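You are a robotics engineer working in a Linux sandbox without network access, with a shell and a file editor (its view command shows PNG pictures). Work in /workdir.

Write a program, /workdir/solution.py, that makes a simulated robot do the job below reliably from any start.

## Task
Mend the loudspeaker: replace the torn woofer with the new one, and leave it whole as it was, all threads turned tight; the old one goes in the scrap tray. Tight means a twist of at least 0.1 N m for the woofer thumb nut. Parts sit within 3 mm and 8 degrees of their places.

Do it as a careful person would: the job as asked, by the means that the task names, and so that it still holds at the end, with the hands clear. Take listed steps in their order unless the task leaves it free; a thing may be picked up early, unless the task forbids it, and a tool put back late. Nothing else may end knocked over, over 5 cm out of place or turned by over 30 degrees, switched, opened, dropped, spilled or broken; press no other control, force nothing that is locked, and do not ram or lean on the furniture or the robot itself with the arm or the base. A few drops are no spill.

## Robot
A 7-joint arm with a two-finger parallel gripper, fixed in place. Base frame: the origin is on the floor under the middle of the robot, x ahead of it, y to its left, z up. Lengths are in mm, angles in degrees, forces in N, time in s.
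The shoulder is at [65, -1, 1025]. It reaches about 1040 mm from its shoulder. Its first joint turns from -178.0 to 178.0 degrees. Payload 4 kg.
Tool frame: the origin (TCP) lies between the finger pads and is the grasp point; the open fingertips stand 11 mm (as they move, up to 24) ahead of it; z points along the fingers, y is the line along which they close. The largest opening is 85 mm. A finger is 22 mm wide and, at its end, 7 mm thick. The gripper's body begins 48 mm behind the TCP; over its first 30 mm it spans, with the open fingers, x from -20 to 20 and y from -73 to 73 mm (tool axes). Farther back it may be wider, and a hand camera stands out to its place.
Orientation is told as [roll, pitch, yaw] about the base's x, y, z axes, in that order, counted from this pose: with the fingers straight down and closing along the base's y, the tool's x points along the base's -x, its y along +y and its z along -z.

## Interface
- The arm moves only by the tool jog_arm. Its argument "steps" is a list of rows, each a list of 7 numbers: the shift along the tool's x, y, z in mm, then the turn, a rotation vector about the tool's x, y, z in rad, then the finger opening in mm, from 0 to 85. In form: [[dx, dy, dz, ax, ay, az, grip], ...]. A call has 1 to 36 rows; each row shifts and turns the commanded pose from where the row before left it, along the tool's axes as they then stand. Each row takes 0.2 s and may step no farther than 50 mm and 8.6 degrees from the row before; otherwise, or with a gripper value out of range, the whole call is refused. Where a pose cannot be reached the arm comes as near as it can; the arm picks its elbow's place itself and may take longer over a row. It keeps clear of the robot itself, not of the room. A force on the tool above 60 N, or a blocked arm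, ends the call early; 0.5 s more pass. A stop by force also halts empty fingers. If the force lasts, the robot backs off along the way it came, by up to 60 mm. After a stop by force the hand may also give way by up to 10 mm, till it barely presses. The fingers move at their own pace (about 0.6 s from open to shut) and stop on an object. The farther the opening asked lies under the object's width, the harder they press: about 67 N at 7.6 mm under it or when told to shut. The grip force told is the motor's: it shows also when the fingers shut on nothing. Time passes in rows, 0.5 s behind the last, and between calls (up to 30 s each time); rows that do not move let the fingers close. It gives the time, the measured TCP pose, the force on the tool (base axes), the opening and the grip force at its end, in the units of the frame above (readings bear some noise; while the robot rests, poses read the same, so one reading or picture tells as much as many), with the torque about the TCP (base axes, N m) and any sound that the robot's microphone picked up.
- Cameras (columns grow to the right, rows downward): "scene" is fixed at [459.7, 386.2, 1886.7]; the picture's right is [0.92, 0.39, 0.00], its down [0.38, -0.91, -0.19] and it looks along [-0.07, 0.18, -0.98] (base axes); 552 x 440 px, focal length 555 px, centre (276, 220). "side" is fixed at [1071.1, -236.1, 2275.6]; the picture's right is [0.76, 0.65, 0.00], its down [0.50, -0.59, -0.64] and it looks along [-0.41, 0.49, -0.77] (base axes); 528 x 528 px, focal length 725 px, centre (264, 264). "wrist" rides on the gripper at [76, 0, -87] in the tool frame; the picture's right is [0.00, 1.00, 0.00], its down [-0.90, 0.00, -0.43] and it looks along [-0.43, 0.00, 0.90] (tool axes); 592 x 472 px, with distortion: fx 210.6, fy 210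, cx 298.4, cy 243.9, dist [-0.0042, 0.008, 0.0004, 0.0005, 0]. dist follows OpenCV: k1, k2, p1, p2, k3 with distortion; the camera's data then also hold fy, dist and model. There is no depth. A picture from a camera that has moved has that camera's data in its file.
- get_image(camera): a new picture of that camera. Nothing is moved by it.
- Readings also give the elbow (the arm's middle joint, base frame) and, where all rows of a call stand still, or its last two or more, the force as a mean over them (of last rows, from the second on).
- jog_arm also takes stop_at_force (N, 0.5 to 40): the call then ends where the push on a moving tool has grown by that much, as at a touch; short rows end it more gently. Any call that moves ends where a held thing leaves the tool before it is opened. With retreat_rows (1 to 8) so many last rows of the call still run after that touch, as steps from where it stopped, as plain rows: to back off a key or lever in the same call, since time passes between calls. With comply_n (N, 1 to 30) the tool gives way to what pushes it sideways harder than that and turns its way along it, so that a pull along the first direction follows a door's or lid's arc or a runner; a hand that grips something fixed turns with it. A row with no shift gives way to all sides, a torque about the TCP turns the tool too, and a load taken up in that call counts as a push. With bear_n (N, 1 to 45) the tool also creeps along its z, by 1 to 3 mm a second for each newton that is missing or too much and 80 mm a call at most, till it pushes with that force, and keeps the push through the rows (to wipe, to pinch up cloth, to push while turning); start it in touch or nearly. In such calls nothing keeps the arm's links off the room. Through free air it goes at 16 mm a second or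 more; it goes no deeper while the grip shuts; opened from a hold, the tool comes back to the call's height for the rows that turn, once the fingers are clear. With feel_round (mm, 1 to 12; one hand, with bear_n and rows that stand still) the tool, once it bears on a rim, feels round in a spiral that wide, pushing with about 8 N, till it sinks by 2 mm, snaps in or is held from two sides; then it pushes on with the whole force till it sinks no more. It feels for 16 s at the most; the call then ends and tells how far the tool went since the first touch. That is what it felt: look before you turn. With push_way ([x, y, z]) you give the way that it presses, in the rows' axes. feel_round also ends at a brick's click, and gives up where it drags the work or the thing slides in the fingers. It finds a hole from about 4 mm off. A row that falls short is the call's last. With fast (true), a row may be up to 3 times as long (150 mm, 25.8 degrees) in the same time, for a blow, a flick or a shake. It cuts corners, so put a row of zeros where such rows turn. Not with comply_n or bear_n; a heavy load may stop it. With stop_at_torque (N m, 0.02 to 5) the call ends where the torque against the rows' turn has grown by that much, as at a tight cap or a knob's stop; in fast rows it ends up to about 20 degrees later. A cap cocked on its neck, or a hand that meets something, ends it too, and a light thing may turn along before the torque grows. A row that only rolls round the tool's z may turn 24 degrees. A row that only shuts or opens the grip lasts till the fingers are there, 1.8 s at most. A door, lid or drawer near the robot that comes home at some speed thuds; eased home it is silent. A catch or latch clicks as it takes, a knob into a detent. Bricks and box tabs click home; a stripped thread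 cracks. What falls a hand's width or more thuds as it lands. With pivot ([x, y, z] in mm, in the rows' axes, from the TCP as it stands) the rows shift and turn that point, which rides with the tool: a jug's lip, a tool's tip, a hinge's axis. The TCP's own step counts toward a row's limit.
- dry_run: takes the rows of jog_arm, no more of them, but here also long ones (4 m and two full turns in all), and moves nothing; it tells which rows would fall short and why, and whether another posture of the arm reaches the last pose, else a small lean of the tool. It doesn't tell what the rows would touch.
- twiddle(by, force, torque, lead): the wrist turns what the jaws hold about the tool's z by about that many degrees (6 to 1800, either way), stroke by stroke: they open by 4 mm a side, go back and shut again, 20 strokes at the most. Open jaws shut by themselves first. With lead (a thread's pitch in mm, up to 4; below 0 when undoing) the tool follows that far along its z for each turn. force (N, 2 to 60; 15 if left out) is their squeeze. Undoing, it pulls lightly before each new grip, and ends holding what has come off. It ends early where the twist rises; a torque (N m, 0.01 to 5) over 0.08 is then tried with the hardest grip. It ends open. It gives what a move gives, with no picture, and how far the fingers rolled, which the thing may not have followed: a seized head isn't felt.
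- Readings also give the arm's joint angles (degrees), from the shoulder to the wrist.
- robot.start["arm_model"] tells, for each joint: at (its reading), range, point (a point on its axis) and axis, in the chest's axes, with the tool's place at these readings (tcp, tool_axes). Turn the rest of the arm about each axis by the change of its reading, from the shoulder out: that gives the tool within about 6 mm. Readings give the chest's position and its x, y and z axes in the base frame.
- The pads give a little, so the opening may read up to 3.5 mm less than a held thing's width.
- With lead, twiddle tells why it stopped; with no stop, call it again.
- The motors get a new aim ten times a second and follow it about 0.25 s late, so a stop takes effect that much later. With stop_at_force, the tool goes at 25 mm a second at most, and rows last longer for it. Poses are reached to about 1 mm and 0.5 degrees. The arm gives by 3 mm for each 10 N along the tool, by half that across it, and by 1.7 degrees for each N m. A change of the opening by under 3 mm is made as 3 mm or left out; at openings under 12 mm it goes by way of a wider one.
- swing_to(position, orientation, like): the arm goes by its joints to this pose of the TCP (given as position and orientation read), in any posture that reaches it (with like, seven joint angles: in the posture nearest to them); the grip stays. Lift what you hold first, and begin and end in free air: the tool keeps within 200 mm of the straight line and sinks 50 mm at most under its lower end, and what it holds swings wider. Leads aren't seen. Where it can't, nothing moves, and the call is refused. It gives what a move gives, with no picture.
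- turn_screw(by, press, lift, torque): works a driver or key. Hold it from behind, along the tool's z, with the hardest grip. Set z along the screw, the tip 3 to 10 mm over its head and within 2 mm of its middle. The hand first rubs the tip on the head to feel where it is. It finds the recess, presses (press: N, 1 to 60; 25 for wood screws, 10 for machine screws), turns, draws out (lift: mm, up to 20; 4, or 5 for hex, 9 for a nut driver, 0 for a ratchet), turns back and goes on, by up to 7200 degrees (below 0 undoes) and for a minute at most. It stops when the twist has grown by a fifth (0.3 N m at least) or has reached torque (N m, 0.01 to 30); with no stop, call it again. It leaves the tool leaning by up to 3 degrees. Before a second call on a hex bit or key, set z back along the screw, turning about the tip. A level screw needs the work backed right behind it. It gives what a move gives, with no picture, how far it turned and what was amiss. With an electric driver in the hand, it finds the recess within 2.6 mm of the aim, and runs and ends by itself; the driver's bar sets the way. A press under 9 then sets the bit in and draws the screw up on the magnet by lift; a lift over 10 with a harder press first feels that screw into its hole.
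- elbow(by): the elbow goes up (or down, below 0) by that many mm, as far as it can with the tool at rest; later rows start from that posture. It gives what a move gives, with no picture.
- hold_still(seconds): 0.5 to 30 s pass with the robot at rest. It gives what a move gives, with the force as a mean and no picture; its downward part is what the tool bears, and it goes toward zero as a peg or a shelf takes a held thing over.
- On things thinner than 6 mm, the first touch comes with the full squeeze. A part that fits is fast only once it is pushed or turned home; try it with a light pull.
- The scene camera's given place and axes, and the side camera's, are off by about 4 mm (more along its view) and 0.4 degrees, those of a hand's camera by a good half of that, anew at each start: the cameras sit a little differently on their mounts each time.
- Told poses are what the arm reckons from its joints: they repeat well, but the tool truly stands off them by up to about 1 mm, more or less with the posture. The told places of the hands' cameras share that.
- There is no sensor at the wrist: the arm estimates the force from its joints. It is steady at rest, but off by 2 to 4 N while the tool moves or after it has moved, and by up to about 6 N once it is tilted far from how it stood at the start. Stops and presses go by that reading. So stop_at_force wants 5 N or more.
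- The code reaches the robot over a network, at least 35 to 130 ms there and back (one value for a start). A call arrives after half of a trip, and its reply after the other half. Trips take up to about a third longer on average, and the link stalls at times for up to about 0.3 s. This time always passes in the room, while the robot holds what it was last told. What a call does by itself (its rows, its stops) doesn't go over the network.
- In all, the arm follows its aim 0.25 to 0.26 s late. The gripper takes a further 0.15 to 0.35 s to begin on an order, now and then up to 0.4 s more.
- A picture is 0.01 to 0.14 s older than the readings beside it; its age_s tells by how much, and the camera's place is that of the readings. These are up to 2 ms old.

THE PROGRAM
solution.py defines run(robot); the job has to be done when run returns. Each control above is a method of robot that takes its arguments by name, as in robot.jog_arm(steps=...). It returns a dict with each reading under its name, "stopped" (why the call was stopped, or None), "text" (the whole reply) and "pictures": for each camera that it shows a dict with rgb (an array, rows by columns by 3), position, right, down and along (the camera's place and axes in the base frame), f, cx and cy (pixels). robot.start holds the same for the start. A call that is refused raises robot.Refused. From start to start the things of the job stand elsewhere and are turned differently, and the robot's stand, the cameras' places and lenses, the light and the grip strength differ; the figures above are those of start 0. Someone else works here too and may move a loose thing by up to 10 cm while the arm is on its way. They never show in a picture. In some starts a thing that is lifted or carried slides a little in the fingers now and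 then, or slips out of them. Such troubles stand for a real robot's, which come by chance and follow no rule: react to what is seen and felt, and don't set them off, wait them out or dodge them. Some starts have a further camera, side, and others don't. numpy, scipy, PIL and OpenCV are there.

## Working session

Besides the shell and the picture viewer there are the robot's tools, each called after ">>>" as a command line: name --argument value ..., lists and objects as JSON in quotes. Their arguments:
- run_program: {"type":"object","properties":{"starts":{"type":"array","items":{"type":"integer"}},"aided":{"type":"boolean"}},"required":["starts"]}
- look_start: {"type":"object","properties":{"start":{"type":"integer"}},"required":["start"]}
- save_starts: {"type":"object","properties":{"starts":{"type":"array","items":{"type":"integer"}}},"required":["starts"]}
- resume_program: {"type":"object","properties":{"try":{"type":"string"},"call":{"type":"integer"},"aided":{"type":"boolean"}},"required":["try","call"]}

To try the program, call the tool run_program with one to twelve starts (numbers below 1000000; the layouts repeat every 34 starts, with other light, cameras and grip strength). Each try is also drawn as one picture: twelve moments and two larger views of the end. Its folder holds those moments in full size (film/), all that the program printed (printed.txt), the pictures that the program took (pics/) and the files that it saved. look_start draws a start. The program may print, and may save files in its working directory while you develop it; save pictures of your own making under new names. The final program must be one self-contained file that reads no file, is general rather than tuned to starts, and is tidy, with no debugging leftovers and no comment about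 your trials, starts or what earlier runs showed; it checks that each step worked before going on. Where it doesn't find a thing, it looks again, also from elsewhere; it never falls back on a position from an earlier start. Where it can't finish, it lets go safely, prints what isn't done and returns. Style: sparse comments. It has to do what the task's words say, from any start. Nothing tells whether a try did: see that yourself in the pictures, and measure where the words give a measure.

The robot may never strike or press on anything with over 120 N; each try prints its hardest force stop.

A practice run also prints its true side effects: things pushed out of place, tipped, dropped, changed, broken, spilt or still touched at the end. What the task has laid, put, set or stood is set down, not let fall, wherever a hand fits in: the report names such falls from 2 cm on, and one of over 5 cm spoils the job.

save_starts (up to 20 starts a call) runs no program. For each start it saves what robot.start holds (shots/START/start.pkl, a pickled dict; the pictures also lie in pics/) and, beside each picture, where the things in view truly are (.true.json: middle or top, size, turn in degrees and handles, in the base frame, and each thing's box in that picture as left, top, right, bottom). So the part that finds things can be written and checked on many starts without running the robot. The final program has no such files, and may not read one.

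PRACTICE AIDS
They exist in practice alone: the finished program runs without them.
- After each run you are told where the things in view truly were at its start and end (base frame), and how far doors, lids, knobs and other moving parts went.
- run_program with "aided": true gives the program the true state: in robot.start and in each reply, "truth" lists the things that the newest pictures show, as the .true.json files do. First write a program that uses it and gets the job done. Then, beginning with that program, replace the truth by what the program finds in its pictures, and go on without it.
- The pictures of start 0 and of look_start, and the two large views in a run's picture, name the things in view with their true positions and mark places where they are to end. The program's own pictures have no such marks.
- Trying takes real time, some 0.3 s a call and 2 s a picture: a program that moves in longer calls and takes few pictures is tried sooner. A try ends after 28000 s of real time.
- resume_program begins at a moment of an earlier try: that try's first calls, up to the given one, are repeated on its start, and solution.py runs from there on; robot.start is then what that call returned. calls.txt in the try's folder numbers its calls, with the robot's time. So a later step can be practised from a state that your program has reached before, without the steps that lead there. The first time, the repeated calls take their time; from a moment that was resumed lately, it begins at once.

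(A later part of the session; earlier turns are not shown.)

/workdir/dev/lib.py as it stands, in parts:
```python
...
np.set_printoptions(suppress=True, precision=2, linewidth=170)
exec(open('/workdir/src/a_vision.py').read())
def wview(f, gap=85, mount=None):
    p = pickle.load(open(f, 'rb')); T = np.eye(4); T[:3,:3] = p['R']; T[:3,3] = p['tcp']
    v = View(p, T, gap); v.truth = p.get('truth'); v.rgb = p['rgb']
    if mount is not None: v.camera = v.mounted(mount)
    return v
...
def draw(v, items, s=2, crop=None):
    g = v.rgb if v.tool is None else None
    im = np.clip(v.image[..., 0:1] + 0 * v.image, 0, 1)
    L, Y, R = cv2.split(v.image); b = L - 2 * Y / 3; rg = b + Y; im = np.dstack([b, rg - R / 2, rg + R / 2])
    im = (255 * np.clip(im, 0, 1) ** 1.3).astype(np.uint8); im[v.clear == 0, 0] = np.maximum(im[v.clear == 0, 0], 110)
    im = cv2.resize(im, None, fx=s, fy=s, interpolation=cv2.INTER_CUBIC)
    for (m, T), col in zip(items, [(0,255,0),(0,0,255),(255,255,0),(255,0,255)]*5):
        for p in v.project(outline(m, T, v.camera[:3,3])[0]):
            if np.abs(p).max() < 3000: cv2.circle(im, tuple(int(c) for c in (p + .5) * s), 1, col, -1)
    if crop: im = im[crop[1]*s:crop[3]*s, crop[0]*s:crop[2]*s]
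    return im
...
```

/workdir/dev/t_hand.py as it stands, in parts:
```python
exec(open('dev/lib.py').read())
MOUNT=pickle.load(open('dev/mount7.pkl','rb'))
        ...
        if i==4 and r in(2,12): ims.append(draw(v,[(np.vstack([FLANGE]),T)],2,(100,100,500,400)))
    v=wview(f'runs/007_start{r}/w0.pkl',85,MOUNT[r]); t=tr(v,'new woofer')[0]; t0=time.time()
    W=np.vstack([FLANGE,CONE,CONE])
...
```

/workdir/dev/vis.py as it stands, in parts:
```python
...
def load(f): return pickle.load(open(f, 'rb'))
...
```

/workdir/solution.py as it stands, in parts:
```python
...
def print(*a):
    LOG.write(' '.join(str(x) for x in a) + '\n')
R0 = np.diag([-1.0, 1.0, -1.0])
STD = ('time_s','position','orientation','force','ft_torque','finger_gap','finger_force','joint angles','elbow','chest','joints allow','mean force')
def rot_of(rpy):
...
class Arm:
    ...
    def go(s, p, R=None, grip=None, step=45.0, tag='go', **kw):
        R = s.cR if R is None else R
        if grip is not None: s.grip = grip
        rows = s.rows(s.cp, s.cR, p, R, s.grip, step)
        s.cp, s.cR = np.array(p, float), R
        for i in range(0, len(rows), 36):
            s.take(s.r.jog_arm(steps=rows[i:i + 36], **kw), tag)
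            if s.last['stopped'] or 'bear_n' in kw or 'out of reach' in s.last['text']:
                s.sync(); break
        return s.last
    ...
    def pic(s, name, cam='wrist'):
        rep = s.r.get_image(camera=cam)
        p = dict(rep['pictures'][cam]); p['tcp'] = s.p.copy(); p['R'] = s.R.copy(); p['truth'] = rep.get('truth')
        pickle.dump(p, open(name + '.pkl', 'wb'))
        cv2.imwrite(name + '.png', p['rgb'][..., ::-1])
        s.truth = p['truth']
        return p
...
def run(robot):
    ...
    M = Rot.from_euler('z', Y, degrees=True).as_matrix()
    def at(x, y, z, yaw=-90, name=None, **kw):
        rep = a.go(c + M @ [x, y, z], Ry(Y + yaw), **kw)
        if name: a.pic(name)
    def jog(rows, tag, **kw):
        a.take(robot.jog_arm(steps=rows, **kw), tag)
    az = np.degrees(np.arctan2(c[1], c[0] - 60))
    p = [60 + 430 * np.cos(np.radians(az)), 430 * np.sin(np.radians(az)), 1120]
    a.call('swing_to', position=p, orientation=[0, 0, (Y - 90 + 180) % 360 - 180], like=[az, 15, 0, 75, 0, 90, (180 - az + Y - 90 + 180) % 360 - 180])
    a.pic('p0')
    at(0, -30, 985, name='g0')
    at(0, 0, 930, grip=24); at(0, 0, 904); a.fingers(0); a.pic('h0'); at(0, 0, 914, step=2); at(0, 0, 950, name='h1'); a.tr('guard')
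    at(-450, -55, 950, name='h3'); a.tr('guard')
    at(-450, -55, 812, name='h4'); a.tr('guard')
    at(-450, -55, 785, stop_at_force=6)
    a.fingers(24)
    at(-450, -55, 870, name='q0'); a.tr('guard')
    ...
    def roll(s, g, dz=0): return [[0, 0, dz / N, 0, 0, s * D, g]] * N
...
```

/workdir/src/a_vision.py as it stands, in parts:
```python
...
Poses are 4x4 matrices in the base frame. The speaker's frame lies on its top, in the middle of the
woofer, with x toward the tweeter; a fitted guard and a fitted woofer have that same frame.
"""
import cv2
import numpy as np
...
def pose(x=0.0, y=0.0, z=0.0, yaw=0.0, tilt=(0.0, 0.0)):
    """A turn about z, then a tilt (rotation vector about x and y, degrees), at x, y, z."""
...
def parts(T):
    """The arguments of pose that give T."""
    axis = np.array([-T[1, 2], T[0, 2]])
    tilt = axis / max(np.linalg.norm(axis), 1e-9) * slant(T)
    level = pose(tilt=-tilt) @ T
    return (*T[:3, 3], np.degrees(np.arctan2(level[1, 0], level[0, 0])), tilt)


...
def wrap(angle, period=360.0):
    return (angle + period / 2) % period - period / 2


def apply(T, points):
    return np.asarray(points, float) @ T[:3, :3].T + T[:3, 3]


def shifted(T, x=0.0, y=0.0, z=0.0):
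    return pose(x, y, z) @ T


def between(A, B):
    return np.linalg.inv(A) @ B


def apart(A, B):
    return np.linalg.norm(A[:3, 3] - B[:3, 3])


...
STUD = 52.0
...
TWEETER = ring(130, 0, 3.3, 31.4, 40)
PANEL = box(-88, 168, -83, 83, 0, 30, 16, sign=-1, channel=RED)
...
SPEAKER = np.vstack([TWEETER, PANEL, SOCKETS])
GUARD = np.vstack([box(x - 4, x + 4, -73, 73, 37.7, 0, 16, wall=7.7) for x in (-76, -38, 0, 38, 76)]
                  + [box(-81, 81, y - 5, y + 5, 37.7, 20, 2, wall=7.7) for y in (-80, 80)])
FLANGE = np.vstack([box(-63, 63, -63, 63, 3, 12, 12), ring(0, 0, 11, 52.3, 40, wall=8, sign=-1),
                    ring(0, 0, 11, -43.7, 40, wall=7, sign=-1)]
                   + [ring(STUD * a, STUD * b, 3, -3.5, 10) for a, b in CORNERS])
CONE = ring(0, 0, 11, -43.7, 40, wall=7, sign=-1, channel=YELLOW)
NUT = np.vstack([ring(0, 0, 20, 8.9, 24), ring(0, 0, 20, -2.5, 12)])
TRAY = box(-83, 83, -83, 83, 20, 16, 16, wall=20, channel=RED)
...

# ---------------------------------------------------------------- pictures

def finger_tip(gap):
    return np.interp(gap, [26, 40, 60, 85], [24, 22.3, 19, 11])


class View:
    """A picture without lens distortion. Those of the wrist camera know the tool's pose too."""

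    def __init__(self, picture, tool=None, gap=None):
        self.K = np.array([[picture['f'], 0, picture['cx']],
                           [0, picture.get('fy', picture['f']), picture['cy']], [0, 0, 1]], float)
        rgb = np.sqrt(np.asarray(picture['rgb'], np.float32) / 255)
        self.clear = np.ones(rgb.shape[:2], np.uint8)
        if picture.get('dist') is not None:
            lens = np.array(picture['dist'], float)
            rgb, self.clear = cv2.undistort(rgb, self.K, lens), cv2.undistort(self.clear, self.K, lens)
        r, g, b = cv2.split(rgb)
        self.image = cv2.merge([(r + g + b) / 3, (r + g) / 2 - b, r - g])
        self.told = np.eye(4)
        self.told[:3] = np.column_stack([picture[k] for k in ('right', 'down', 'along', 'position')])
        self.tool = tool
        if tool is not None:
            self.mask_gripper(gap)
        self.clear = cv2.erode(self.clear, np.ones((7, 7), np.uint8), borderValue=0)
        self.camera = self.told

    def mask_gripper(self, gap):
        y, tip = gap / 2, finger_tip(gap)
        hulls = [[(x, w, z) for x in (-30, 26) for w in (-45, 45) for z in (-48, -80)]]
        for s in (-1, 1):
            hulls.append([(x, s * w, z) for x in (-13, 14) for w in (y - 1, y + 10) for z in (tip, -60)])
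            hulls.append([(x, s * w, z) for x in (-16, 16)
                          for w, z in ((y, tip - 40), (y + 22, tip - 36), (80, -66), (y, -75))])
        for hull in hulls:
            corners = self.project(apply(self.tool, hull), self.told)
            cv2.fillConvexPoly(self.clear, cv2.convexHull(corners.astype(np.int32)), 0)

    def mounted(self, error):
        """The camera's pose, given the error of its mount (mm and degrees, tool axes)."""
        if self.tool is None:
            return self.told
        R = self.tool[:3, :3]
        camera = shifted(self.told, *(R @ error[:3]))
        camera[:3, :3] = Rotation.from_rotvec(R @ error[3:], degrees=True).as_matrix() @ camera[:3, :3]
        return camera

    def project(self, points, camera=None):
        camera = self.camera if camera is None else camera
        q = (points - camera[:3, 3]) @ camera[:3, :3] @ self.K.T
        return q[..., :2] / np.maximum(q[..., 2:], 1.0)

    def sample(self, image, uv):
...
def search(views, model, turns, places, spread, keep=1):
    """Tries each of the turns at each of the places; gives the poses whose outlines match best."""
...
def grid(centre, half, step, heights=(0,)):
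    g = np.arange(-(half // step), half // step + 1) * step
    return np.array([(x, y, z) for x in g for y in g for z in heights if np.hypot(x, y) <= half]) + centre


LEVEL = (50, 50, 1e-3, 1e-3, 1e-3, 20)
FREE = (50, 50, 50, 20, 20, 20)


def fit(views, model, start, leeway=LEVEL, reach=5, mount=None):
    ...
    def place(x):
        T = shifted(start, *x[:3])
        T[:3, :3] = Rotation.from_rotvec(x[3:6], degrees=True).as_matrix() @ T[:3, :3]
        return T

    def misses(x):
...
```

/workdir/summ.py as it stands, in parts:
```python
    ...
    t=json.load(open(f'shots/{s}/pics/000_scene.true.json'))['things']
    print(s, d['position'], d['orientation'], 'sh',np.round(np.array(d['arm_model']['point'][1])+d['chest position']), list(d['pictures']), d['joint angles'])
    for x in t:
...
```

```bash
cd /workdir && df -h . | tail -1 && python3 - <<'E'
s=open('src/a_vision.py').read()
old=s[s.index("class View:"):s.index("    def project(self, points")]
new='''class View:
    """A picture without lens distortion. Those of the wrist camera know the hand's pose too."""

    def __init__(self, picture, hand=None, gap=None):
        self.K = np.array([[picture['f'], 0, picture['cx']],
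                           [0, picture.get('fy', picture['f']), picture['cy']], [0, 0, 1]], float)
        rgb = np.sqrt(np.asarray(picture['rgb'], np.float32) / 255)
        self.clear = np.ones(rgb.shape[:2], np.uint8)
        if picture.get('dist') is not None:
            lens = np.array(picture['dist'], float)
            rgb, self.clear = cv2.undistort(rgb, self.K, lens), cv2.undistort(self.clear, self.K, lens)
        r, g, b = cv2.split(rgb)
        self.image = cv2.merge([(r + g + b) / 3, (r + g) / 2 - b, r - g])
        self.told = np.eye(4)
        self.told[:3] = np.column_stack([picture[k] for k in ('right', 'down', 'along', 'position')])
        self.camera, self.hand = self.told, hand
        self.clear = cv2.erode(self.clear, np.ones((7, 7), np.uint8), borderValue=0)
        if hand is not None:
            self.mask_gripper(gap)

    def mask_gripper(self, gap):
        x, tip = gap / 2, -finger_tip(gap)
        hulls = [[(w, y, z) for w in (-45, 45) for y in (-30, 26) for z in (48, 80)]]
        for s in (-1, 1):
            hulls.append([(s * w, y, z) for w in (x - 1, x + 12) for y in (-14, 16) for z in (tip, 60)])
            hulls.append([(s * w, y, z) for y in (-17, 17)
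                          for w, z in ((x, tip + 40), (x + 24, tip + 34), (82, 64), (x, 75))])
        for hull in hulls:
            corners = self.project(apply(self.hand, hull))
            cv2.fillConvexPoly(self.clear, cv2.convexHull(corners.astype(np.int32)), 0)

    def mounted(self, error):
        """The camera's pose, given the error of its mount (mm and degrees, hand axes)."""
        R = self.hand[:3, :3]
        camera = shifted(self.told, *(R @ error[:3]))
        camera[:3, :3] = Rotation.from_rotvec(R @ error[3:], degrees=True).as_matrix() @ camera[:3, :3]
        return camera

'''
s=s.replace(old,new)
s=s.replace('''        T = shifted(start, *x[:3])
        T[:3, :3] = Rotation.from_rotvec(x[3:6], degrees=True).as_matrix() @ T[:3, :3]
        return T
''','''        return start @ pose(*x[:3], x[5], x[3:5])
''')
s=s.replace('''woofer, with x toward the tweeter; a fitted guard and a fitted woofer have that same frame.
"""
import cv2''','''woofer, with x toward the tweeter; a fitted guard and a fitted woofer have that same frame. The
hand's frame lies at the TCP: the fingers close along x, the camera is toward y, and z points back.
"""
from collections import namedtuple

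import cv2''')
s=s.replace('''LEVEL = (50, 50, 1e-3, 1e-3, 1e-3, 20)
FREE = (50, 50, 50, 20, 20, 20)
''','''LEVEL = (50, 50, 1e-3, 1e-3, 1e-3, 20)
FREE = (50, 50, 20, 10, 10, 20)
''')
open('src/a_vision.py','w').write(s)
s=open('dev/lib.py').read()
s=s.replace("v = View(p, T, gap)","v = View(p, T @ np.array([[0,1,0,0],[1,0,0,0],[0,0,-1,0],[0,0,0,1.]]), gap)").replace("    g = v.rgb if v.tool is None else None\n","")
open('dev/lib.py','w').write(s)
E
cat > src/b_arm.py <<'E'


# ---------------------------------------------------------------- the arm

class Trouble(Exception):
    """A step did not work."""


class Dropped(Trouble):
    """What the fingers held is gone."""


FLIP = np.array([[0, 1, 0, 0], [1, 0, 0, 0], [0, 0, -1, 0], [0, 0, 0, 1]], float)
PITCH = 0.8
STROKE = 300.0


class Arm:
    def __init__(self, robot):
        self.robot, self.grip, self.holding = robot, 85.0, False
        self.mount = np.zeros(6)
        self.read(robot.start)
        self.aim = self.hand
        model = robot.start['arm_model']
        shoulder, elbow, wrist = (np.array(model['point'][i]) for i in (1, 3, 5))
        self.shoulder = np.add(robot.start['chest position'], [*model['point'][0][:2], shoulder[2]])
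        self.span = np.linalg.norm(elbow - shoulder) + np.linalg.norm(wrist - elbow)
        self.length = np.linalg.norm(wrist - model['tcp'])

    def read(self, reply):
        self.reply, self.gap, self.roll = reply, reply['finger_gap'], reply['joint angles'][6]
        self.hand = pose(*reply['position'])
        self.hand[:3, :3] = Rotation.from_euler('xyz', reply['orientation'], degrees=True).as_matrix()
        self.hand = self.hand @ pose(yaw=90)
        if self.holding and 'left the tool' in reply['text']:
            self.holding, self.aim = False, self.hand
            raise Dropped('it slipped out of the fingers')
        return reply

    def call(self, name, **arguments):
        reply = self.read(getattr(self.robot, name)(**arguments))
        self.aim = self.hand
        return reply

    def look(self):
        reply = self.read(self.robot.get_image(camera='wrist'))
        view = View(reply['pictures']['wrist'], self.hand, self.gap)
        view.camera = view.mounted(self.mount)
        return view

    def bearing(self, T):
        x, y = T[:2, 3] - self.shoulder[:2]
        return np.degrees(np.arctan2(y, x))

    def slack(self, T):
        """How much farther than to T the arm could stretch."""
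        return self.span - np.linalg.norm(apply(T, [0, 0, self.length]) - self.shoulder)

    def within_reach(self, T):
        inward = self.shoulder[:2] - T[:2, 3]
        while self.slack(T) < 8:
            T = shifted(T, *(4 * inward / np.linalg.norm(inward)))
        return T

    def rows(self, start, goal, step):
        """Rows along the straight line, turning the way that keeps the last joint off its stops."""
        (*p, yaw, tilt), (*q, end_yaw, end_tilt) = parts(start), parts(goal)
        swing = wrap(self.bearing(goal) - self.bearing(start))
        turn = wrap(self.roll + end_yaw - yaw - swing) - self.roll + swing
        n = int(max(apart(start, goal) / step, (abs(turn) + np.linalg.norm(end_tilt - tilt)) / 8.4)) + 1
        way = [pose(*(p + f * np.subtract(q, p)), yaw + f * turn, tilt + f * (end_tilt - tilt))
               for f in np.linspace(0, 1, n + 1)]
        steps = [FLIP @ between(A, B) @ FLIP for A, B in zip(way, way[1:])]
        return [[*D[:3, 3], *Rotation.from_matrix(D[:3, :3]).as_rotvec(), self.grip] for D in steps]

    def jog(self, rows, **options):
        """Runs the rows; true if they were cut short."""
        for i in range(0, len(rows), 36):
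            reply = self.read(self.robot.jog_arm(steps=np.array(rows[i:i + 36], float).tolist(), **options))
            if reply['stopped'] or 'out of reach' in reply['text']:
                self.aim = self.hand
                return True
        return False

    def move(self, goal, grip=None, step=45.0):
        self.grip = self.grip if grip is None else grip
        rows, self.aim = self.rows(self.aim, goal, step), goal
        if self.jog(rows) and apart(self.hand, goal) > 5:
            raise Trouble('the arm was stopped on its way')

    def rise(self, z, step=45.0):
        if self.aim[2, 3] < z:
            self.move(shifted(self.aim, z=z - self.aim[2, 3]), step=step)

    def trim(self, tolerance=0.25):
        """Works off what joint friction has left between the aim and the hand."""
        for _ in range(6):
            *miss, yaw, tilt = parts(between(self.hand, self.aim))
            if max(np.hypot(*miss[:2]), abs(miss[2]) / 3, 1.5 * abs(yaw), np.linalg.norm(tilt)) < tolerance:
                break
            self.jog(self.rows(self.hand, self.hand @ pose(*0.7 * np.array([*miss, yaw]), 0.7 * tilt), 45))

    def touch(self, goal, force=7.0, step=1.5):
        """Goes toward goal until something pushes back; true if something did."""
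        rows, self.aim = self.rows(self.aim, goal, step), goal
        return self.jog(rows, stop_at_force=force)

    def bear(self, force, rows=3, **options):
        return self.call('jog_arm', steps=[[0, 0, 0, 0, 0, 0, self.grip]] * rows, bear_n=force, **options)

    def fingers(self, opening):
        self.grip = opening
        self.jog([[0, 0, 0, 0, 0, 0, opening]])

    def release(self, opening):
        self.holding = False
        self.fingers(opening)

    def stroke(self, degrees, grip, lift=0.0, before=0.0, after=0.0, **options):
        """Sets the fingers and turns the hand about its own axis, anticlockwise seen from above."""
        n = int(abs(degrees) / 25.5) + 1
        rows = [[0, 0, -before, 0, 0, 0, self.grip]] * bool(before) + [[0, 0, 0, 0, 0, 0, grip]]
        rows += [[0, 0, -lift / n, 0, 0, -np.radians(degrees) / n, grip]] * n
        rows += [[0, 0, -after, 0, 0, 0, grip]] * bool(after)
        self.grip, self.aim = grip, self.aim @ pose(z=before + lift + after, yaw=degrees)
        return self.jog(rows, fast=True, **options)

    def swing(self, bearing, yaw):
        """Goes by the joints to a high pose in that direction, elbow up."""
        a = np.radians(bearing)
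        place = self.shoulder + [430 * np.cos(a), 430 * np.sin(a), 95]
        self.call('swing_to', position=place.tolist(), orientation=[0, 0, float(wrap(yaw - 90))],
                  like=[float(bearing), 15, 0, 75, 0, 90, float(wrap(90 - bearing + yaw))])
E
cat > src/c_job.py <<'E'


# ---------------------------------------------------------------- the job

# grip: the TCP's height in the part's frame; period: the turn after which the part looks the same
Part = namedtuple('Part', 'name model period grip width opening')
THE_GUARD = Part('guard', GUARD, 180, 45.0, 8.0, 26.0)
OLD_WOOFER = Part('old woofer', FLANGE, 90, 19.0, 22.0, 38.0)
NEW_WOOFER = Part('new woofer', np.vstack([FLANGE, CONE]), 90, 19.0, 22.0, 38.0)
THE_NUT = Part('nut', NUT, 0, 32.0, 17.2, 26.0)
THE_TRAY = Part('tray', TRAY, 90, 0, 0, 0)

SPEAKER_TOP = 859.0
BOARD, TRAY_FLOOR, MAGNET = -100.0, -96.0, 50.0
FLANGE_TOP, SOCKET_TOP, THREAD_START, STUD_TOP = 3.0, 5.0, 9.0, 16.0
CLEAR = 95.0


class Job:
    def __init__(self, robot):
        self.robot, self.arm = robot, Arm(robot)
        self.speaker = self.held = self.guard = self.new_woofer = None
        self.nuts = {}

    def at(self, x=0.0, y=0.0, z=0.0, yaw=0.0):
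        return self.speaker @ pose(x, y, z, yaw)

    def local(self, T):
        return between(self.speaker, T)[:3, 3]

    def go(self, goal, grip=None, height=CLEAR):
        """Takes the empty hand up, across and down."""
        arm = self.arm
        top = max(SPEAKER_TOP + height, goal[2, 3])
        arm.rise(top)
        arm.move(shifted(goal, z=top - goal[2, 3]), grip)
        if top > goal[2, 3]:
            arm.move(goal)

    def view_from(self, x, y, z, yaw=0.0):
        self.go(self.arm.within_reach(self.at(x, y, z, yaw) @ pose(y=-25)), 85, min(z, CLEAR) if z > 60 else CLEAR)
        return self.arm.look()

    # ------------------------------------------------------------ finding things

    def find_speaker(self):
        arm, whole = self.arm, np.vstack([GUARD, PANEL, TWEETER])
        views = [View(p) for name, p in self.robot.start['pictures'].items() if name != 'wrist']
        for bearing in wrap(arm.bearing(arm.hand) + np.array([-50, 50, -100, 100, 0, 0])):
            places = grid([*arm.shoulder[:2], SPEAKER_TOP], 850, 6)
            found = []
            for view in views:
                uv = view.project(places)
                seen = places[((uv > 0) & (uv < view.clear.shape[::-1])).all(1)]
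                found += [fit([view], whole, T, reach=4) for T in
                          search([view], whole, [pose(yaw=a) for a in range(0, 360, 6)], seen, 3.5, 4)]
            self.speaker, share = max(found, key=lambda f: f[1])
            if share > 0.5:
                arm.swing(arm.bearing(self.speaker), parts(self.speaker)[3])
                view = self.view_from(0, 0, 190)
                turns = [pose(yaw=parts(self.speaker)[3] + a) for a in (-4, 0, 4, 180)]
                T = search([view], whole, turns, grid(self.speaker[:3, 3], 60, 3), 3)[0]
                self.speaker, share = fit([view], whole, T)
                if share > 0.5 and self.calibrate(np.vstack([GUARD, TWEETER]), 95, 70):
                    return
            arm.rise(arm.shoulder[2] + 95)
            arm.swing(np.clip(bearing, -150, 150), bearing - 90)
            views = [arm.look(), View(self.robot.get_image(camera='scene')['pictures']['scene'])]
        raise Trouble('the loudspeaker was not found')

    def calibrate(self, model, height, turn):
        """Measures the speaker and the wrist camera's mount together, from three sides."""
        views = [self.view_from(0, 0, height, yaw) for yaw in (turn, -turn, 0)]
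        mount = self.arm.mount.copy()
        speaker, share = fit(views, model, self.speaker, reach=10, mount=mount)
        if share > 0.55:
            self.speaker, self.arm.mount = speaker, mount
        return share > 0.55

    def track_speaker(self, view):
        speaker, share = fit([view], SPEAKER, self.speaker, reach=6)
        if share > 0.45:
            self.speaker = speaker
        return share > 0.45

    def spot(self, part, views, near, radius):
        """The part's pose if it stands level at the height of near, within radius of it."""
        turns = [pose(yaw=a) for a in range(0, part.period or 1, 4)]
        spread = 3.0 if part.period else 1.5
        leeway = (50, 50, 5, 3, 3, 20) if part is THE_GUARD else LEVEL
        found = [fit(views, part.model, T, leeway, 8 if part.period else 4)
                 for T in search(views, part.model, turns, grid(near[:3, 3], radius, 1.3 * spread), spread, 5)]
        T, share = max(found, key=lambda f: f[1])
        return T if share > 0.45 else None

    def find(self, part, near, radius=130):
        x, y, z = self.local(near)
        views = []
        for dx, height in ((0, 0), (40, 30), (-40, 60)):
            views.append(self.view_from(x + dx, y, max(z + part.grip + 75, 45) + height))
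            T = self.spot(part, views, near, radius)
            if T is not None:
                return T
        raise Trouble(f'the {part.name} was not found')

    # ------------------------------------------------------------ handling things

    def facing(self, part, T):
        """Of the poses in which the part looks the same, the one most nearly square to the speaker."""
        yaw = parts(between(self.speaker, T))[3]
        return T @ pose(yaw=(wrap(yaw, part.period) if part.period else 0) - yaw)

    def take(self, part, T, grasp=np.eye(4)):
        """Grips the part that was seen at T, following it if it is no longer quite there."""
        arm = self.arm
        for _ in range(4):
            T = self.facing(part, T)
            self.go(T @ pose(z=part.grip + 34) @ grasp, part.opening)
            view = arm.look()
            now, share = fit([view], part.model, T, (50, 50, 1, 1, 1, 20) if part.period else LEVEL)
            if share < 0.4:
                T = self.find(part, T)
                continue
            far, T = apart(T, now) > 4, self.facing(part, now)
            if far:
                continue
            goal = T @ pose(z=part.grip) @ grasp
            arm.move(T @ pose(z=20) @ between(T, goal))
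            arm.trim(0.5)
            if not arm.touch(goal, 12, 5) or apart(arm.hand, goal) < 4:
                arm.fingers(0 if part.period else 10)
                if abs(arm.gap - part.width) < 3:
                    arm.holding, self.held = True, between(arm.hand, T)
                    self.held[0, 3] = 0
                    return T
                arm.fingers(part.opening)
            arm.move(goal @ pose(z=34))
            T = self.find(part, T)
        raise Trouble(f'the {part.name} could not be gripped')

    def check_grip(self, part, view):
        """Measures how the part sits in the fingers; gives how far it has shifted there."""
        leeway = (0.3, 4, 3, 3, 0.3, 2) if part.period else (1, 4, 1e-3, 1e-3, 1e-3, 1e-3)
        T, share = fit([view], part.model, view.hand @ self.held, leeway, 8)
        if share < 0.3:
            return np.inf
        before, self.held = self.held, between(view.hand, T)
        return apart(before, self.held)

    def holding_at(self, T):
        return T @ np.linalg.inv(self.held)

    def carry(self, *way, step=30.0):
        for T in way:
            self.arm.move(self.holding_at(T), step=step)

    def height(self):
        """Of the held part over the speaker's top."""
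        return (self.arm.hand @ self.held)[2, 3] - SPEAKER_TOP

    def set_down(self, part, T, doubt=8.0):
        arm = self.arm
        self.carry(shifted(T, z=doubt))
        arm.touch(self.holding_at(shifted(T, z=-doubt - 4)))
        T = arm.hand @ self.held
        arm.release(part.opening)
        arm.move(arm.aim @ pose(z=34))
        return T

    def seat(self, goal, rim, bottom):
        """Lowers the held part into or over its counterpart, which it meets at the height rim."""
        arm = self.arm
        for _ in range(2):
            self.carry(shifted(goal, z=rim + 2))
            arm.trim()
            arm.touch(self.holding_at(shifted(goal, z=bottom - 4)), step=1.0)
            if self.height() > bottom + 2.5:
                arm.bear(8, feel_round=4)
            if self.height() < bottom + 2.5:
                return True
            arm.move(shifted(arm.aim, z=4))
        return False

    # ------------------------------------------------------------ the steps

    def remove_guard(self):
        arm = self.arm
        self.new_woofer = self.find(NEW_WOOFER, self.at(-220, 0, BOARD + MAGNET), 170)
        x, y, _ = self.local(self.new_woofer)
        x = min(-390, x - 81 - np.sqrt(max(115 ** 2 - max(y - 30, 0) ** 2, 0)))
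        self.take(THE_GUARD, self.speaker)
        self.carry(self.at(z=14), step=2)
        self.carry(self.at(-195, 0, 14), self.at(x, -55, -25))
        self.guard = self.set_down(THE_GUARD, self.at(x, -55, BOARD - 4.5))
        if not self.calibrate(SPEAKER, 75, 120):
            raise Trouble('the open loudspeaker was not seen clearly')

    def over_stud(self, corner, z, roll):
        """The hand's pose on a stud's axis, with the last joint at roll."""
        T = self.at(STUD * corner[0], STUD * corner[1], z)
        yaw = parts(self.arm.hand)[3] + roll - self.arm.roll + wrap(self.arm.bearing(T) - self.arm.bearing(self.arm.hand))
        return pose(*T[:3, 3], yaw)

    def remove_nut(self, corner):
        arm = self.arm
        self.track_speaker(self.view_from(0, 0, 75))
        self.go(self.over_stud(corner, 55, -STROKE / 2), 25, 70)
        arm.move(shifted(arm.aim, z=FLANGE_TOP + THE_NUT.grip - 55))
        arm.trim(0.4)
        lead, pull = PITCH * STROKE / 360, 3.5
        for stroke in range(16):
            z, lift = arm.aim[2, 3], lead * (stroke < 9)
            arm.stroke(STROKE, 13, lift, after=pull)
            if abs(arm.gap - THE_NUT.width) > 3:
                raise Trouble('a nut was not where it belongs')
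            if arm.hand[2, 3] > z + lift + 0.65 * pull:
                break
            arm.stroke(-STROKE, 25, before=-pull)
        else:
            raise Trouble('a nut does not come off')
        arm.holding, self.held = True, pose(z=-THE_NUT.grip, yaw=parts(between(arm.aim, self.speaker))[3])
        place = self.at(79 * corner[0], 42 * corner[1])
        self.carry(self.at(STUD * corner[0], STUD * corner[1], STUD_TOP + 4), step=5)
        self.carry(shifted(place, z=STUD_TOP + 4), step=10)
        self.nuts[corner] = self.set_down(THE_NUT, place, 3)

    def scrap_woofer(self):
        arm = self.arm
        tray = self.find(THE_TRAY, self.at(290, 0, TRAY_FLOOR))
        place = self.at(*self.local(tray)[:2], TRAY_FLOOR + MAGNET)
        for lean in range(0, 25, 4):
            grasp = pose(yaw=wrap(arm.bearing(place) - 90 - parts(self.speaker)[3])) @ pose(tilt=(lean, 0))
            if arm.slack(shifted(place, z=125 + OLD_WOOFER.grip) @ grasp) > 8:
                break
        self.take(OLD_WOOFER, self.speaker, grasp)
        self.carry(self.at(z=20), step=5)
        self.carry(self.at(z=MAGNET + 25), shifted(place, z=25 - TRAY_FLOOR))
        self.set_down(OLD_WOOFER, place)

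    def fit_woofer(self):
        arm = self.arm
        self.track_speaker(self.view_from(0, 0, 75))
        T = self.take(NEW_WOOFER, self.find(NEW_WOOFER, self.new_woofer))
        self.carry(shifted(T, z=25 - BOARD), self.at(-130, 0, MAGNET + 25), self.at(z=MAGNET + 25))
        self.check_grip(NEW_WOOFER, arm.look())
        self.carry(self.at(z=STUD_TOP + 10))
        self.check_grip(NEW_WOOFER, arm.look())
        if not self.seat(self.speaker, STUD_TOP, 0):
            raise Trouble('the new woofer does not go over the studs')
        arm.release(NEW_WOOFER.opening)

    def fit_nut(self, corner):
        arm = self.arm
        self.track_speaker(self.view_from(0, 0, 75))
        T = self.take(THE_NUT, self.nuts[corner])
        stud = self.at(STUD * corner[0], STUD * corner[1])
        self.carry(shifted(T, z=STUD_TOP + 4), shifted(stud, z=STUD_TOP + 4), step=10)
        self.check_grip(THE_NUT, arm.look())
        if not self.seat(stud, STUD_TOP, THREAD_START):
            raise Trouble('a nut does not go onto its stud')
        arm.holding = False
        axis = arm.hand
        lead = PITCH * STROKE / 360
        for stroke in range(12):
            if arm.stroke(-STROKE / 2 - arm.roll, 15, -1 - lead * (stroke < 9), stop_at_torque=0.2):
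                break
            arm.stroke(STROKE / 2 - arm.roll, 25, 1)
        arm.fingers(25)
        arm.move(self.over_stud(corner, FLANGE_TOP + THE_NUT.grip, 0))
        arm.trim(0.4)
        for _ in range(3):
            if 'rose to the torque' in arm.call('twiddle', by=1080, lead=PITCH, torque=0.25)['text']:
                break
        else:
            raise Trouble('a nut does not get tight')
        arm.grip = 26

    def fit_guard(self):
        arm = self.arm
        self.track_speaker(self.view_from(0, 0, 75))
        T = self.take(THE_GUARD, self.find(THE_GUARD, self.guard))
        x, y, _ = self.local(T)
        self.carry(shifted(T, z=10), self.at(x, y, -25), self.at(-200, 0, 14), self.at(z=14))
        self.check_grip(THE_GUARD, arm.look())
        if not self.seat(self.speaker, SOCKET_TOP, 0):
            raise Trouble('the guard does not go into its sockets')
        for force in (15, 30, 45):
            if 'snap' in arm.bear(force, 8)['text']:
                break
        arm.bear(2)
        arm.release(THE_GUARD.opening)

    def steps(self):
        order = [(-1, -1), (1, 1), (-1, 1), (1, -1)]
        return ([('finding the loudspeaker', self.find_speaker), ('taking the guard off', self.remove_guard)]
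                + [(f'undoing nut {i}', lambda c=c: self.remove_nut(c)) for i, c in enumerate(order, 1)]
                + [('scrapping the old woofer', self.scrap_woofer), ('fitting the new woofer', self.fit_woofer)]
                + [(f'tightening nut {i}', lambda c=c: self.fit_nut(c)) for i, c in enumerate(order, 1)]
                + [('fitting the guard', self.fit_guard)])


def run(robot):
    job = Job(robot)
    steps = job.steps()
    for i, (_, step) in enumerate(steps):
        try:
            step()
        except (Trouble, robot.Refused) as trouble:
            print(f'Stopped: {trouble}. Not done:', ', '.join(name for name, _ in steps[i:]))
            return
    job.view_from(0, 0, 140)
    print('The loudspeaker is mended.')
E
cat > dev/tail.py <<'E'


# ======== development harness (not part of the program) ========
import pickle as _pk, traceback as _tb, functools as _ft
_LOG = open('log.txt', 'w', buffering=1)
_J = {'job': None, 'n': 0}
def _log(*a): _LOG.write(' '.join(str(x) for x in a) + '\n')
_STD = ('time_s','position','orientation','force','ft_torque','finger_gap','finger_force','joint angles','elbow','chest','joints allow','mean force')
def _sh(T, rel=True):
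    j = _J['job']
    if rel and j is not None and j.speaker is not None: T = between(j.speaker, T)
    p = parts(T); return '(%.1f %.1f %.1f y%.1f t%.1f,%.1f)' % (*p[:4], *p[4])
def _fmt(x):
    if isinstance(x, np.ndarray) and x.shape == (4, 4): return _sh(x)
    if isinstance(x, Part): return x.name
    if isinstance(x, np.ndarray): return 'arr%d' % len(x) if x.size > 8 else str(np.round(x, 2))
    if isinstance(x, (tuple, list)): return '[' + ' '.join(_fmt(y) for y in x[:6]) + ']'
    if isinstance(x, (float, np.floating)): return '%.2f' % x
    if isinstance(x, View): return 'v%s' % getattr(x, 'n', '')
    return str(x)[:40]
class _Proxy:
    def __init__(s, r): s.r, s.start, s.Refused = r, r.start, r.Refused
    def __getattr__(s, name):
        def f(**kw):
            _J['n'] += 1
            try: rep = getattr(s.r, name)(**kw)
            except s.r.Refused as e:
                _log('  #%d' % _J['n'], name, 'REFUSED', e); raise
            if name == 'dry_run': _log('  #%d dry' % _J['n'], {k: v for k, v in rep.items() if k != 'truth'}); return rep
            H = pose(*rep['position']); H[:3, :3] = Rotation.from_euler('xyz', rep['orientation'], degrees=True).as_matrix(); H = H @ pose(yaw=90)
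            ex = [x[:150] for x in rep['text'].split('\n') if not x.startswith(_STD)]
            o = ' '.join('%s=%s' % (k, _fmt(v)) for k, v in kw.items() if k != 'steps')
            j = _J['job']
            if name == 'get_image':
                _log('  #%d' % _J['n'], 'PIC', kw['camera'])
                if j is not None:
                    p = dict(rep['pictures'][kw['camera']]); p['jpg'] = cv2.imencode('.png', p.pop('rgb')[..., ::-1])[1]
                    p.update(hand=H, gap=rep['finger_gap'], mount=j.arm.mount.copy(), speaker=j.speaker, truth=rep.get('truth'))
                    _pk.dump(p, open('v%d.pkl' % _J['n'], 'wb'))
                    if rep.get('truth') and j.speaker is not None:
                        _log('     truth', ' '.join('%s%s/%d' % (t['name'].split()[0][:3] if 'nut' not in t['name'] else 'nut', tuple(int(round(c)) for c in apply(np.linalg.inv(j.speaker), t['centre'])), t['tilt']) for t in rep['truth'] if 'centre' in t and 'board' not in t['name']).replace(', ', ','))
            else:
                _log('  #%d' % _J['n'], name[:3], len(kw.get('steps', [])), o, 't%.0f' % rep['time_s'], _sh(H), 'F', rep['force'], 'Tz', rep['ft_torque'][2], 'gap', rep['finger_gap'], rep['finger_force'], 'j7', rep['joint angles'][6], ex or '')
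            return rep
        return f
def _wrap(f, name, pre):
    @_ft.wraps(f)
    def g(*a, **k):
        args = ' '.join(_fmt(x) for x in a if not isinstance(x, (Job, Arm)))
        if pre:
            _log('>', name, args, '#%d' % _J['n'])
            if _J['job'] is not None: _pk.dump({k: v for k, v in vars(_J['job']).items() if k not in ('robot', 'arm')} | {'arm': {k: v for k, v in vars(_J['job'].arm).items() if k not in ('robot', 'reply')}}, open('state%d.pkl' % _J['n'], 'wb'))
        try: r = f(*a, **k)
        except Trouble as e:
            _log('! ', name, type(e).__name__, e); raise
        if r is not None or not pre: _log('   =', name, args if not pre else '', '->', _fmt(r), ('mount ' + _fmt(k['mount'])) if 'mount' in k else '', 'held ' + _sh(_J['job'].held, False) if name in ('check_grip', 'take') else '')
        return r
    return g
_STEPS = ('find_speaker', 'remove_guard', 'remove_nut', 'scrap_woofer', 'fit_woofer', 'fit_nut', 'fit_guard')
for _n in _STEPS: setattr(Job, _n, _wrap(getattr(Job, _n), _n, True))
for _n in ('calibrate', 'track_speaker', 'spot', 'find', 'take', 'check_grip', 'set_down', 'seat', 'hunt', 'stand_up', 'find_nut'):
    if hasattr(Job, _n): setattr(Job, _n, _wrap(getattr(Job, _n), _n, False))
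_fit0 = fit
def fit(views, model, start, *a, **k):
    r = _fit0(views, model, start, *a, **k)
    _log('     fit', len(views), 'views', len(model), _sh(r[0]), 'q%.2f' % r[1], ('mount ' + _fmt(k['mount'])) if 'mount' in k else '')
    return r
_init0 = Job.__init__
def _init(self, robot):
    _init0(self, robot); _J['job'] = self
Job.__init__ = _init
_run0 = run
def run(robot):
    try: _run0(_Proxy(robot))
    except Exception: _log(_tb.format_exc()); print(_tb.format_exc()[-600:])
E
cat > dev/build.sh <<'E'
#!/bin/bash
# build.sh [final | extra files...]
cd /workdir
cat src/a_vision.py src/b_arm.py src/c_job.py > solution.py
if [ "$1" != final ]; then cat dev/tail.py "$@" >> solution.py; fi
python3 -c "import ast;ast.parse(open('solution.py').read())" && wc -l solution.py
E
chmod +x dev/build.sh && dev/build.sh && cat > dev/t_arm.py <<'E'
import pickle,numpy as np,os
os.chdir('/tmp'); exec(open('/workdir/solution.py').read())
class R:
    start=pickle.load(open('/workdir/shots/0/start.pkl','rb'))
a=Arm(R); print(a.hand.round(2),a.shoulder,a.span,a.length,a.roll)
print((a.hand@FLIP).round(2)); print(apply(np.linalg.inv(a.hand),R.start['pictures']['wrist']['position']))
print(np.round(a.rows(a.hand,shifted(a.hand,10,0,-20)@pose(yaw=10),45),3))
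print(a.slack(pose(60+712,0,897)), a.slack(pose(760,0,897,-90)@pose(tilt=(10,0))), a.slack(pose(760,0,897,-90)))
E
python3 dev/t_arm.py
```

```text
/dev/vda        252G  2.5G   79G   3% /
800 solution.py
[[ 0.0000e+00 -1.0000e+00  0.0000e+00  1.4470e+02]
 [ 1.0000e+00  0.0000e+00  0.0000e+00  3.4680e+02]
 [ 0.0000e+00  0.0000e+00  1.0000e+00  1.1351e+03]
 [ 0.0000e+00  0.0000e+00  0.0000e+00  1.0000e+00]] [ 6.0000e+01 -1.0000e-01  1.0248e+03] 735.2494803016795 309.50016155084637 104.0
[[-1.0000e+00  0.0000e+00  0.0000e+00  1.4470e+02]
 [ 0.0000e+00  1.0000e+00  0.0000e+00  3.4680e+02]
 [ 0.0000e+00  0.0000e+00 -1.0000e+00  1.1351e+03]
 [ 0.0000e+00  0.0000e+00  0.0000e+00  1.0000e+00]]
[-0.2 75.  87.3]
[[-5.     0.    10.     0.     0.    -0.087 85.   ]
 [-4.981 -0.436 10.     0.     0.    -0.087 85.   ]]
0.43048305977117707 65.19351548173051 12.051748897878838
```

>>> run_program --starts '[0,5,13,16]' --aided true

```text
start 0: the program ran to its end; ended at 11 s after 3 calls; force stops 0; side effects: none; picture: runs/009_start0/film.png
truly, at the start (base frame, mm): new woofer middle [-6.0, 606.0, 790.0], turned 73.0 degrees; woofer thumb nut middle [173.0, 533.0, 872.0], turned 0.0 degrees; woofer thumb nut middle [173.0, 637.0, 872.0], turned 0.0 degrees; woofer thumb nut middle [277.0, 533.0, 872.0], turned 0.0 degrees; woofer thumb nut middle [277.0, 637.0, 872.0], turned 0.0 degrees; speaker guard middle [225.0, 585.0, 878.0], turned 0.0 degrees; torn woofer middle [225.0, 585.0, 840.0], turned 0.0 degrees; scrap tray top [530.0, 600.0, 763.0], turned 0.0 degrees; loudspeaker middle [265.0, 585.0, 816.0], turned 0.0 degrees; repair board middle [240.0, 565.0, 754.0], turned 0.0 degrees
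truly, at the end (base frame, mm): new woofer middle [-6.0, 606.0, 790.0], turned 73.0 degrees; woofer thumb nut middle [173.0, 533.0, 872.0], turned 0.0 degrees; woofer thumb nut middle [173.0, 637.0, 872.0], turned 0.0 degrees; woofer thumb nut middle [277.0, 533.0, 872.0], turned 0.0 degrees; woofer thumb nut middle [277.0, 637.0, 872.0], turned 0.0 degrees; speaker guard middle [225.0, 585.0, 878.0], turned 0.0 degrees; torn woofer middle [225.0, 585.0, 840.0], turned 0.0 degrees; scrap tray top [530.0, 600.0, 763.0], turned 0.0 degrees; loudspeaker middle [265.0, 585.0, 816.0], turned 0.0 degrees; repair board middle [240.0, 565.0, 754.0], turned 0.0 degrees; scrap tray middle [530.0, 600.0, 771.0], turned 0.0 degrees; pencil middle [25.0, 790.0, 753.0], turned 0.0 degrees; pencil middle [1.0, 790.0, 753.0], turned 0.0 degrees; heavy stapler lever middle [165.0, 987.0, 954.0], turned to -0.0 degrees (shut 0.0, open 32.0); pencil middle [-23.0, 790.0, 753.0], turned 0.0 degrees
truly, parts that move: heavy stapler lever turns from 0 (shut) to 32 (open) degrees: -0 at the start, -0 to -0 on the way, -0 at the end
 **k)
             ~^^^^^^^^^
  File "solution.py", line 473, in find_speaker
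    view = self.view_from(0, 0, 190)
  File "solution.py", line 455, in view_from
    return self.arm.look()
           ~~~~~~~~~~~~~^^
  File "solution.py", line 326, in look
    reply = self.read(self.robot.get_image(camera='wrist'))
                      ~~~~~~~~~~~~~~~~~~~~^^^^^^^^^^^^^^^^
  File "solution.py", line 755, in f
    H = pose(*rep['position']); H[:3, :3] = Rotation.from_euler('xyz', rep['orientation'], degrees=True).as_matrix(); H = H @ pose(yaw=90)
              ~~~^^^^^^^^^^^^
KeyError: 'position'

start 5: the program ran to its end; ended at 13 s after 3 calls; force stops 0; side effects: none; picture: runs/009_start5/film.png
truly, at the start (base frame, mm): new woofer middle [288.0, 409.0, 790.0], turned -151.0 degrees; woofer thumb nut middle [393.0, 219.0, 872.0], turned -45.0 degrees; woofer thumb nut middle [467.0, 293.0, 872.0], turned -45.0 degrees; woofer thumb nut middle [467.0, 146.0, 872.0], turned -45.0 degrees; woofer thumb nut middle [540.0, 219.0, 872.0], turned -45.0 degrees; speaker guard middle [467.0, 219.0, 878.0], turned -45.0 degrees; torn woofer middle [467.0, 219.0, 840.0], turned -45.0 degrees; scrap tray top [693.0, 14.0, 763.0], turned -45.0 degrees; loudspeaker middle [495.0, 191.0, 816.0], turned -45.0 degrees; repair board middle [463.0, 195.0, 754.0], turned -45.0 degrees
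truly, at the end (base frame, mm): new woofer middle [288.0, 409.0, 790.0], turned -151.0 degrees; woofer thumb nut middle [393.0, 219.0, 872.0], turned -45.0 degrees; woofer thumb nut middle [467.0, 293.0, 872.0], turned -45.0 degrees; woofer thumb nut middle [467.0, 146.0, 872.0], turned -45.0 degrees; woofer thumb nut middle [540.0, 219.0, 872.0], turned -45.0 degrees; speaker guard middle [467.0, 219.0, 878.0], turned -45.0 degrees; torn woofer middle [467.0, 219.0, 840.0], turned -45.0 degrees; scrap tray top [693.0, 14.0, 763.0], turned -45.0 degrees; loudspeaker middle [495.0, 191.0, 816.0], turned -45.0 degrees; repair board middle [463.0, 195.0, 754.0], turned -45.0 degrees; scrap tray middle [693.0, 14.0, 771.0], turned -45.0 degrees; pencil middle [470.0, 506.0, 753.0], turned -45.0 degrees; pencil middle [453.0, 523.0, 753.0], turned -45.0 degrees
 **k)
             ~^^^^^^^^^
  File "solution.py", line 473, in find_speaker
    view = self.view_from(0, 0, 190)
  File "solution.py", line 455, in view_from
    return self.arm.look()
           ~~~~~~~~~~~~~^^
  File "solution.py", line 326, in look
    reply = self.read(self.robot.get_image(camera='wrist'))
                      ~~~~~~~~~~~~~~~~~~~~^^^^^^^^^^^^^^^^
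  File "solution.py", line 755, in f
    H = pose(*rep['position']); H[:3, :3] = Rotation.from_euler('xyz', rep['orientation'], degrees=True).as_matrix(); H = H @ pose(yaw=90)
              ~~~^^^^^^^^^^^^
KeyError: 'position'

start 13: the program ran to its end; ended at 11 s after 3 calls; force stops 0; side effects: none; picture: runs/009_start13/film.png
truly, at the start (base frame, mm): new woofer middle [73.0, 662.0, 790.0], turned -74.0 degrees; woofer thumb nut middle [223.0, 533.0, 872.0], turned 0.0 degrees; woofer thumb nut middle [223.0, 637.0, 872.0], turned 0.0 degrees; woofer thumb nut middle [327.0, 533.0, 872.0], turned 0.0 degrees; woofer thumb nut middle [327.0, 637.0, 872.0], turned 0.0 degrees; speaker guard middle [275.0, 585.0, 878.0], turned 0.0 degrees; torn woofer middle [275.0, 585.0, 840.0], turned 0.0 degrees; scrap tray top [580.0, 600.0, 763.0], turned 0.0 degrees
truly, at the end (base frame, mm): new woofer middle [73.0, 662.0, 790.0], turned -74.0 degrees; woofer thumb nut middle [223.0, 533.0, 872.0], turned 0.0 degrees; woofer thumb nut middle [223.0, 637.0, 872.0], turned 0.0 degrees; woofer thumb nut middle [327.0, 533.0, 872.0], turned 0.0 degrees; woofer thumb nut middle [327.0, 637.0, 872.0], turned 0.0 degrees; speaker guard middle [275.0, 585.0, 878.0], turned 0.0 degrees; torn woofer middle [275.0, 585.0, 840.0], turned 0.0 degrees; scrap tray top [580.0, 600.0, 763.0], turned 0.0 degrees; loudspeaker middle [315.0, 585.0, 816.0], turned 0.0 degrees; repair board middle [290.0, 565.0, 754.0], turned 0.0 degrees; pencil middle [75.0, 790.0, 753.0], turned 0.0 degrees; scrap tray middle [580.0, 600.0, 771.0], turned 0.0 degrees; pencil middle [51.0, 790.0, 753.0], turned 0.0 degrees; heavy stapler lever middle [215.0, 987.0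, 954.0], turned to -0.0 degrees (shut 0.0, open 32.0); pencil middle [27.0, 790.0, 753.0], turned 0.0 degrees
truly, parts that move: heavy stapler lever turns from 0 (shut) to 32 (open) degrees: -0 at the start, -0 to -0 on the way, -0 at the end
 **k)
             ~^^^^^^^^^
  File "solution.py", line 473, in find_speaker
    view = self.view_from(0, 0, 190)
  File "solution.py", line 455, in view_from
    return self.arm.look()
           ~~~~~~~~~~~~~^^
  File "solution.py", line 326, in look
    reply = self.read(self.robot.get_image(camera='wrist'))
                      ~~~~~~~~~~~~~~~~~~~~^^^^^^^^^^^^^^^^
  File "solution.py", line 755, in f
    H = pose(*rep['position']); H[:3, :3] = Rotation.from_euler('xyz', rep['orientation'], degrees=True).as_matrix(); H = H @ pose(yaw=90)
              ~~~^^^^^^^^^^^^
KeyError: 'position'

start 16: the program ran to its end; ended at 11 s after 3 calls; force stops 0; side effects: none; picture: runs/009_start16/film.png
truly, at the start (base frame, mm): new woofer middle [256.0, 355.0, 790.0], turned 117.0 degrees; woofer thumb nut middle [358.0, 255.0, 872.0], turned -45.0 degrees; woofer thumb nut middle [431.0, 328.0, 872.0], turned -45.0 degrees; woofer thumb nut middle [431.0, 181.0, 872.0], turned -45.0 degrees; woofer thumb nut middle [505.0, 255.0, 872.0], turned -45.0 degrees; speaker guard middle [431.0, 255.0, 878.0], turned -45.0 degrees; torn woofer middle [431.0, 255.0, 840.0], turned -45.0 degrees; scrap tray top [658.0, 50.0, 763.0], turned -45.0 degrees
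truly, at the end (base frame, mm): new woofer middle [256.0, 355.0, 790.0], turned 117.0 degrees; woofer thumb nut middle [358.0, 255.0, 872.0], turned -45.0 degrees; woofer thumb nut middle [431.0, 328.0, 872.0], turned -45.0 degrees; woofer thumb nut middle [431.0, 181.0, 872.0], turned -45.0 degrees; woofer thumb nut middle [505.0, 255.0, 872.0], turned -45.0 degrees; speaker guard middle [431.0, 255.0, 878.0], turned -45.0 degrees; torn woofer middle [431.0, 255.0, 840.0], turned -45.0 degrees; scrap tray top [658.0, 50.0, 763.0], turned -45.0 degrees; loudspeaker middle [460.0, 226.0, 816.0], turned -45.0 degrees; repair board middle [428.0, 230.0, 754.0], turned -45.0 degrees; pencil middle [435.0, 541.0, 753.0], turned -45.0 degrees; scrap tray middle [658.0, 50.0, 771.0], turned -45.0 degrees; pencil middle [418.0, 558.0, 753.0], turned -45.0 degrees; heavy stapler lever middle [673.0, 581.0, 954.0], turned to -0.0 degrees (shut 0.0, open 32.0); pencil middle [401.0, 575.0, 753.0], turned -45.0 degrees
truly, parts that move: heavy stapler lever turns from 0 (shut) to 32 (open) degrees: -0 at the start, -0 to -0 on the way, -0 at the end
 **k)
             ~^^^^^^^^^
  File "solution.py", line 473, in find_speaker
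    view = self.view_from(0, 0, 190)
  File "solution.py", line 455, in view_from
    return self.arm.look()
           ~~~~~~~~~~~~~^^
  File "solution.py", line 326, in look
    reply = self.read(self.robot.get_image(camera='wrist'))
                      ~~~~~~~~~~~~~~~~~~~~^^^^^^^^^^^^^^^^
  File "solution.py", line 755, in f
    H = pose(*rep['position']); H[:3, :3] = Rotation.from_euler('xyz', rep['orientation'], degrees=True).as_matrix(); H = H @ pose(yaw=90)
              ~~~^^^^^^^^^^^^
KeyError: 'position'
```

```bash
cd /workdir && rm -rf runs/009_* && cat > /tmp/t.py <<'E'
exec(open('dev/lib.py').read())
for r in ('008_start8','008_start13'):
    X=[]
    for f in sorted(glob.glob(f'runs/{r}/*.pkl')):
        v=wview(f); B=between(v.hand,v.told); X.append([*B[:3,3],*Rotation.from_matrix(B[:3,:3]).as_rotvec(degrees=True)])
    X=np.array(X); print(X.mean(0),X.std(0),np.abs(X-np.median(X,0)).max(0))
p=pickle.load(open(f,'rb')); np.set_printoptions(precision=8); print({k:v for k,v in p.items() if k not in('rgb','truth')})
E
python3 /tmp/t.py
python3 - <<'E'
s=open('/workdir/src/b_arm.py').read()
s=s.replace('''        reply = self.read(self.robot.get_image(camera='wrist'))
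        view = View(reply['pictures']['wrist'], self.hand, self.gap)
''','''        view = View(self.robot.get_image(camera='wrist')['pictures']['wrist'], self.hand, self.gap)
''')
open('/workdir/src/b_arm.py','w').write(s)
s=open('/workdir/dev/tail.py').read()
s=s.replace("            H = pose(*rep['position']); H[:3, :3] = Rotation.from_euler('xyz', rep['orientation'], degrees=True).as_matrix(); H = H @ pose(yaw=90)\n","            if name == 'get_image': H = _J['job'].arm.hand\n            else: H = pose(*rep['position']); H[:3, :3] = Rotation.from_euler('xyz', rep['orientation'], degrees=True).as_matrix(); H = H @ pose(yaw=90)\n")
s=s.replace("gap=rep['finger_gap'], mount","gap=j.arm.gap, mount")
open('/workdir/dev/tail.py','w').write(s)
E
dev/build.sh
```

```text
[  0.22  75.48  87.05 154.49  -0.03  -0.  ] [0.46 0.56 0.18 0.05 0.03 0.06] [1.4  1.4  0.56 0.11 0.09 0.17]
[ -0.05  76.15  87.07 154.54   0.05  -0.03] [0.27 0.56 0.29 0.05 0.07 0.1 ] [0.75 1.6  1.37 0.17 0.17 0.33]
{'position': array([391.1, 493.3, 975.5]), 'right': array([-0.539 , -0.8423, -0.0021]), 'down': array([-0.7596,  0.4848,  0.4336]), 'along': array([-0.3643,  0.2354, -0.9011]), 'f': 210.6, 'cx': 298.4, 'cy': 243.9, 'fy': 210.0, 'dist': array([-0.0042,  0.008 ,  0.0004,  0.0005,  0.    ]), 'model': 'radial', 'age_s': 0.046, 'tcp': array([327.3, 534. , 888.5]), 'R': array([[ 0.84245111, -0.53877253, -0.00053002],
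       [-0.53876996, -0.84244947,  0.00241069],
       [-0.00174533, -0.00174533, -0.99999695]])}
800 solution.py
```

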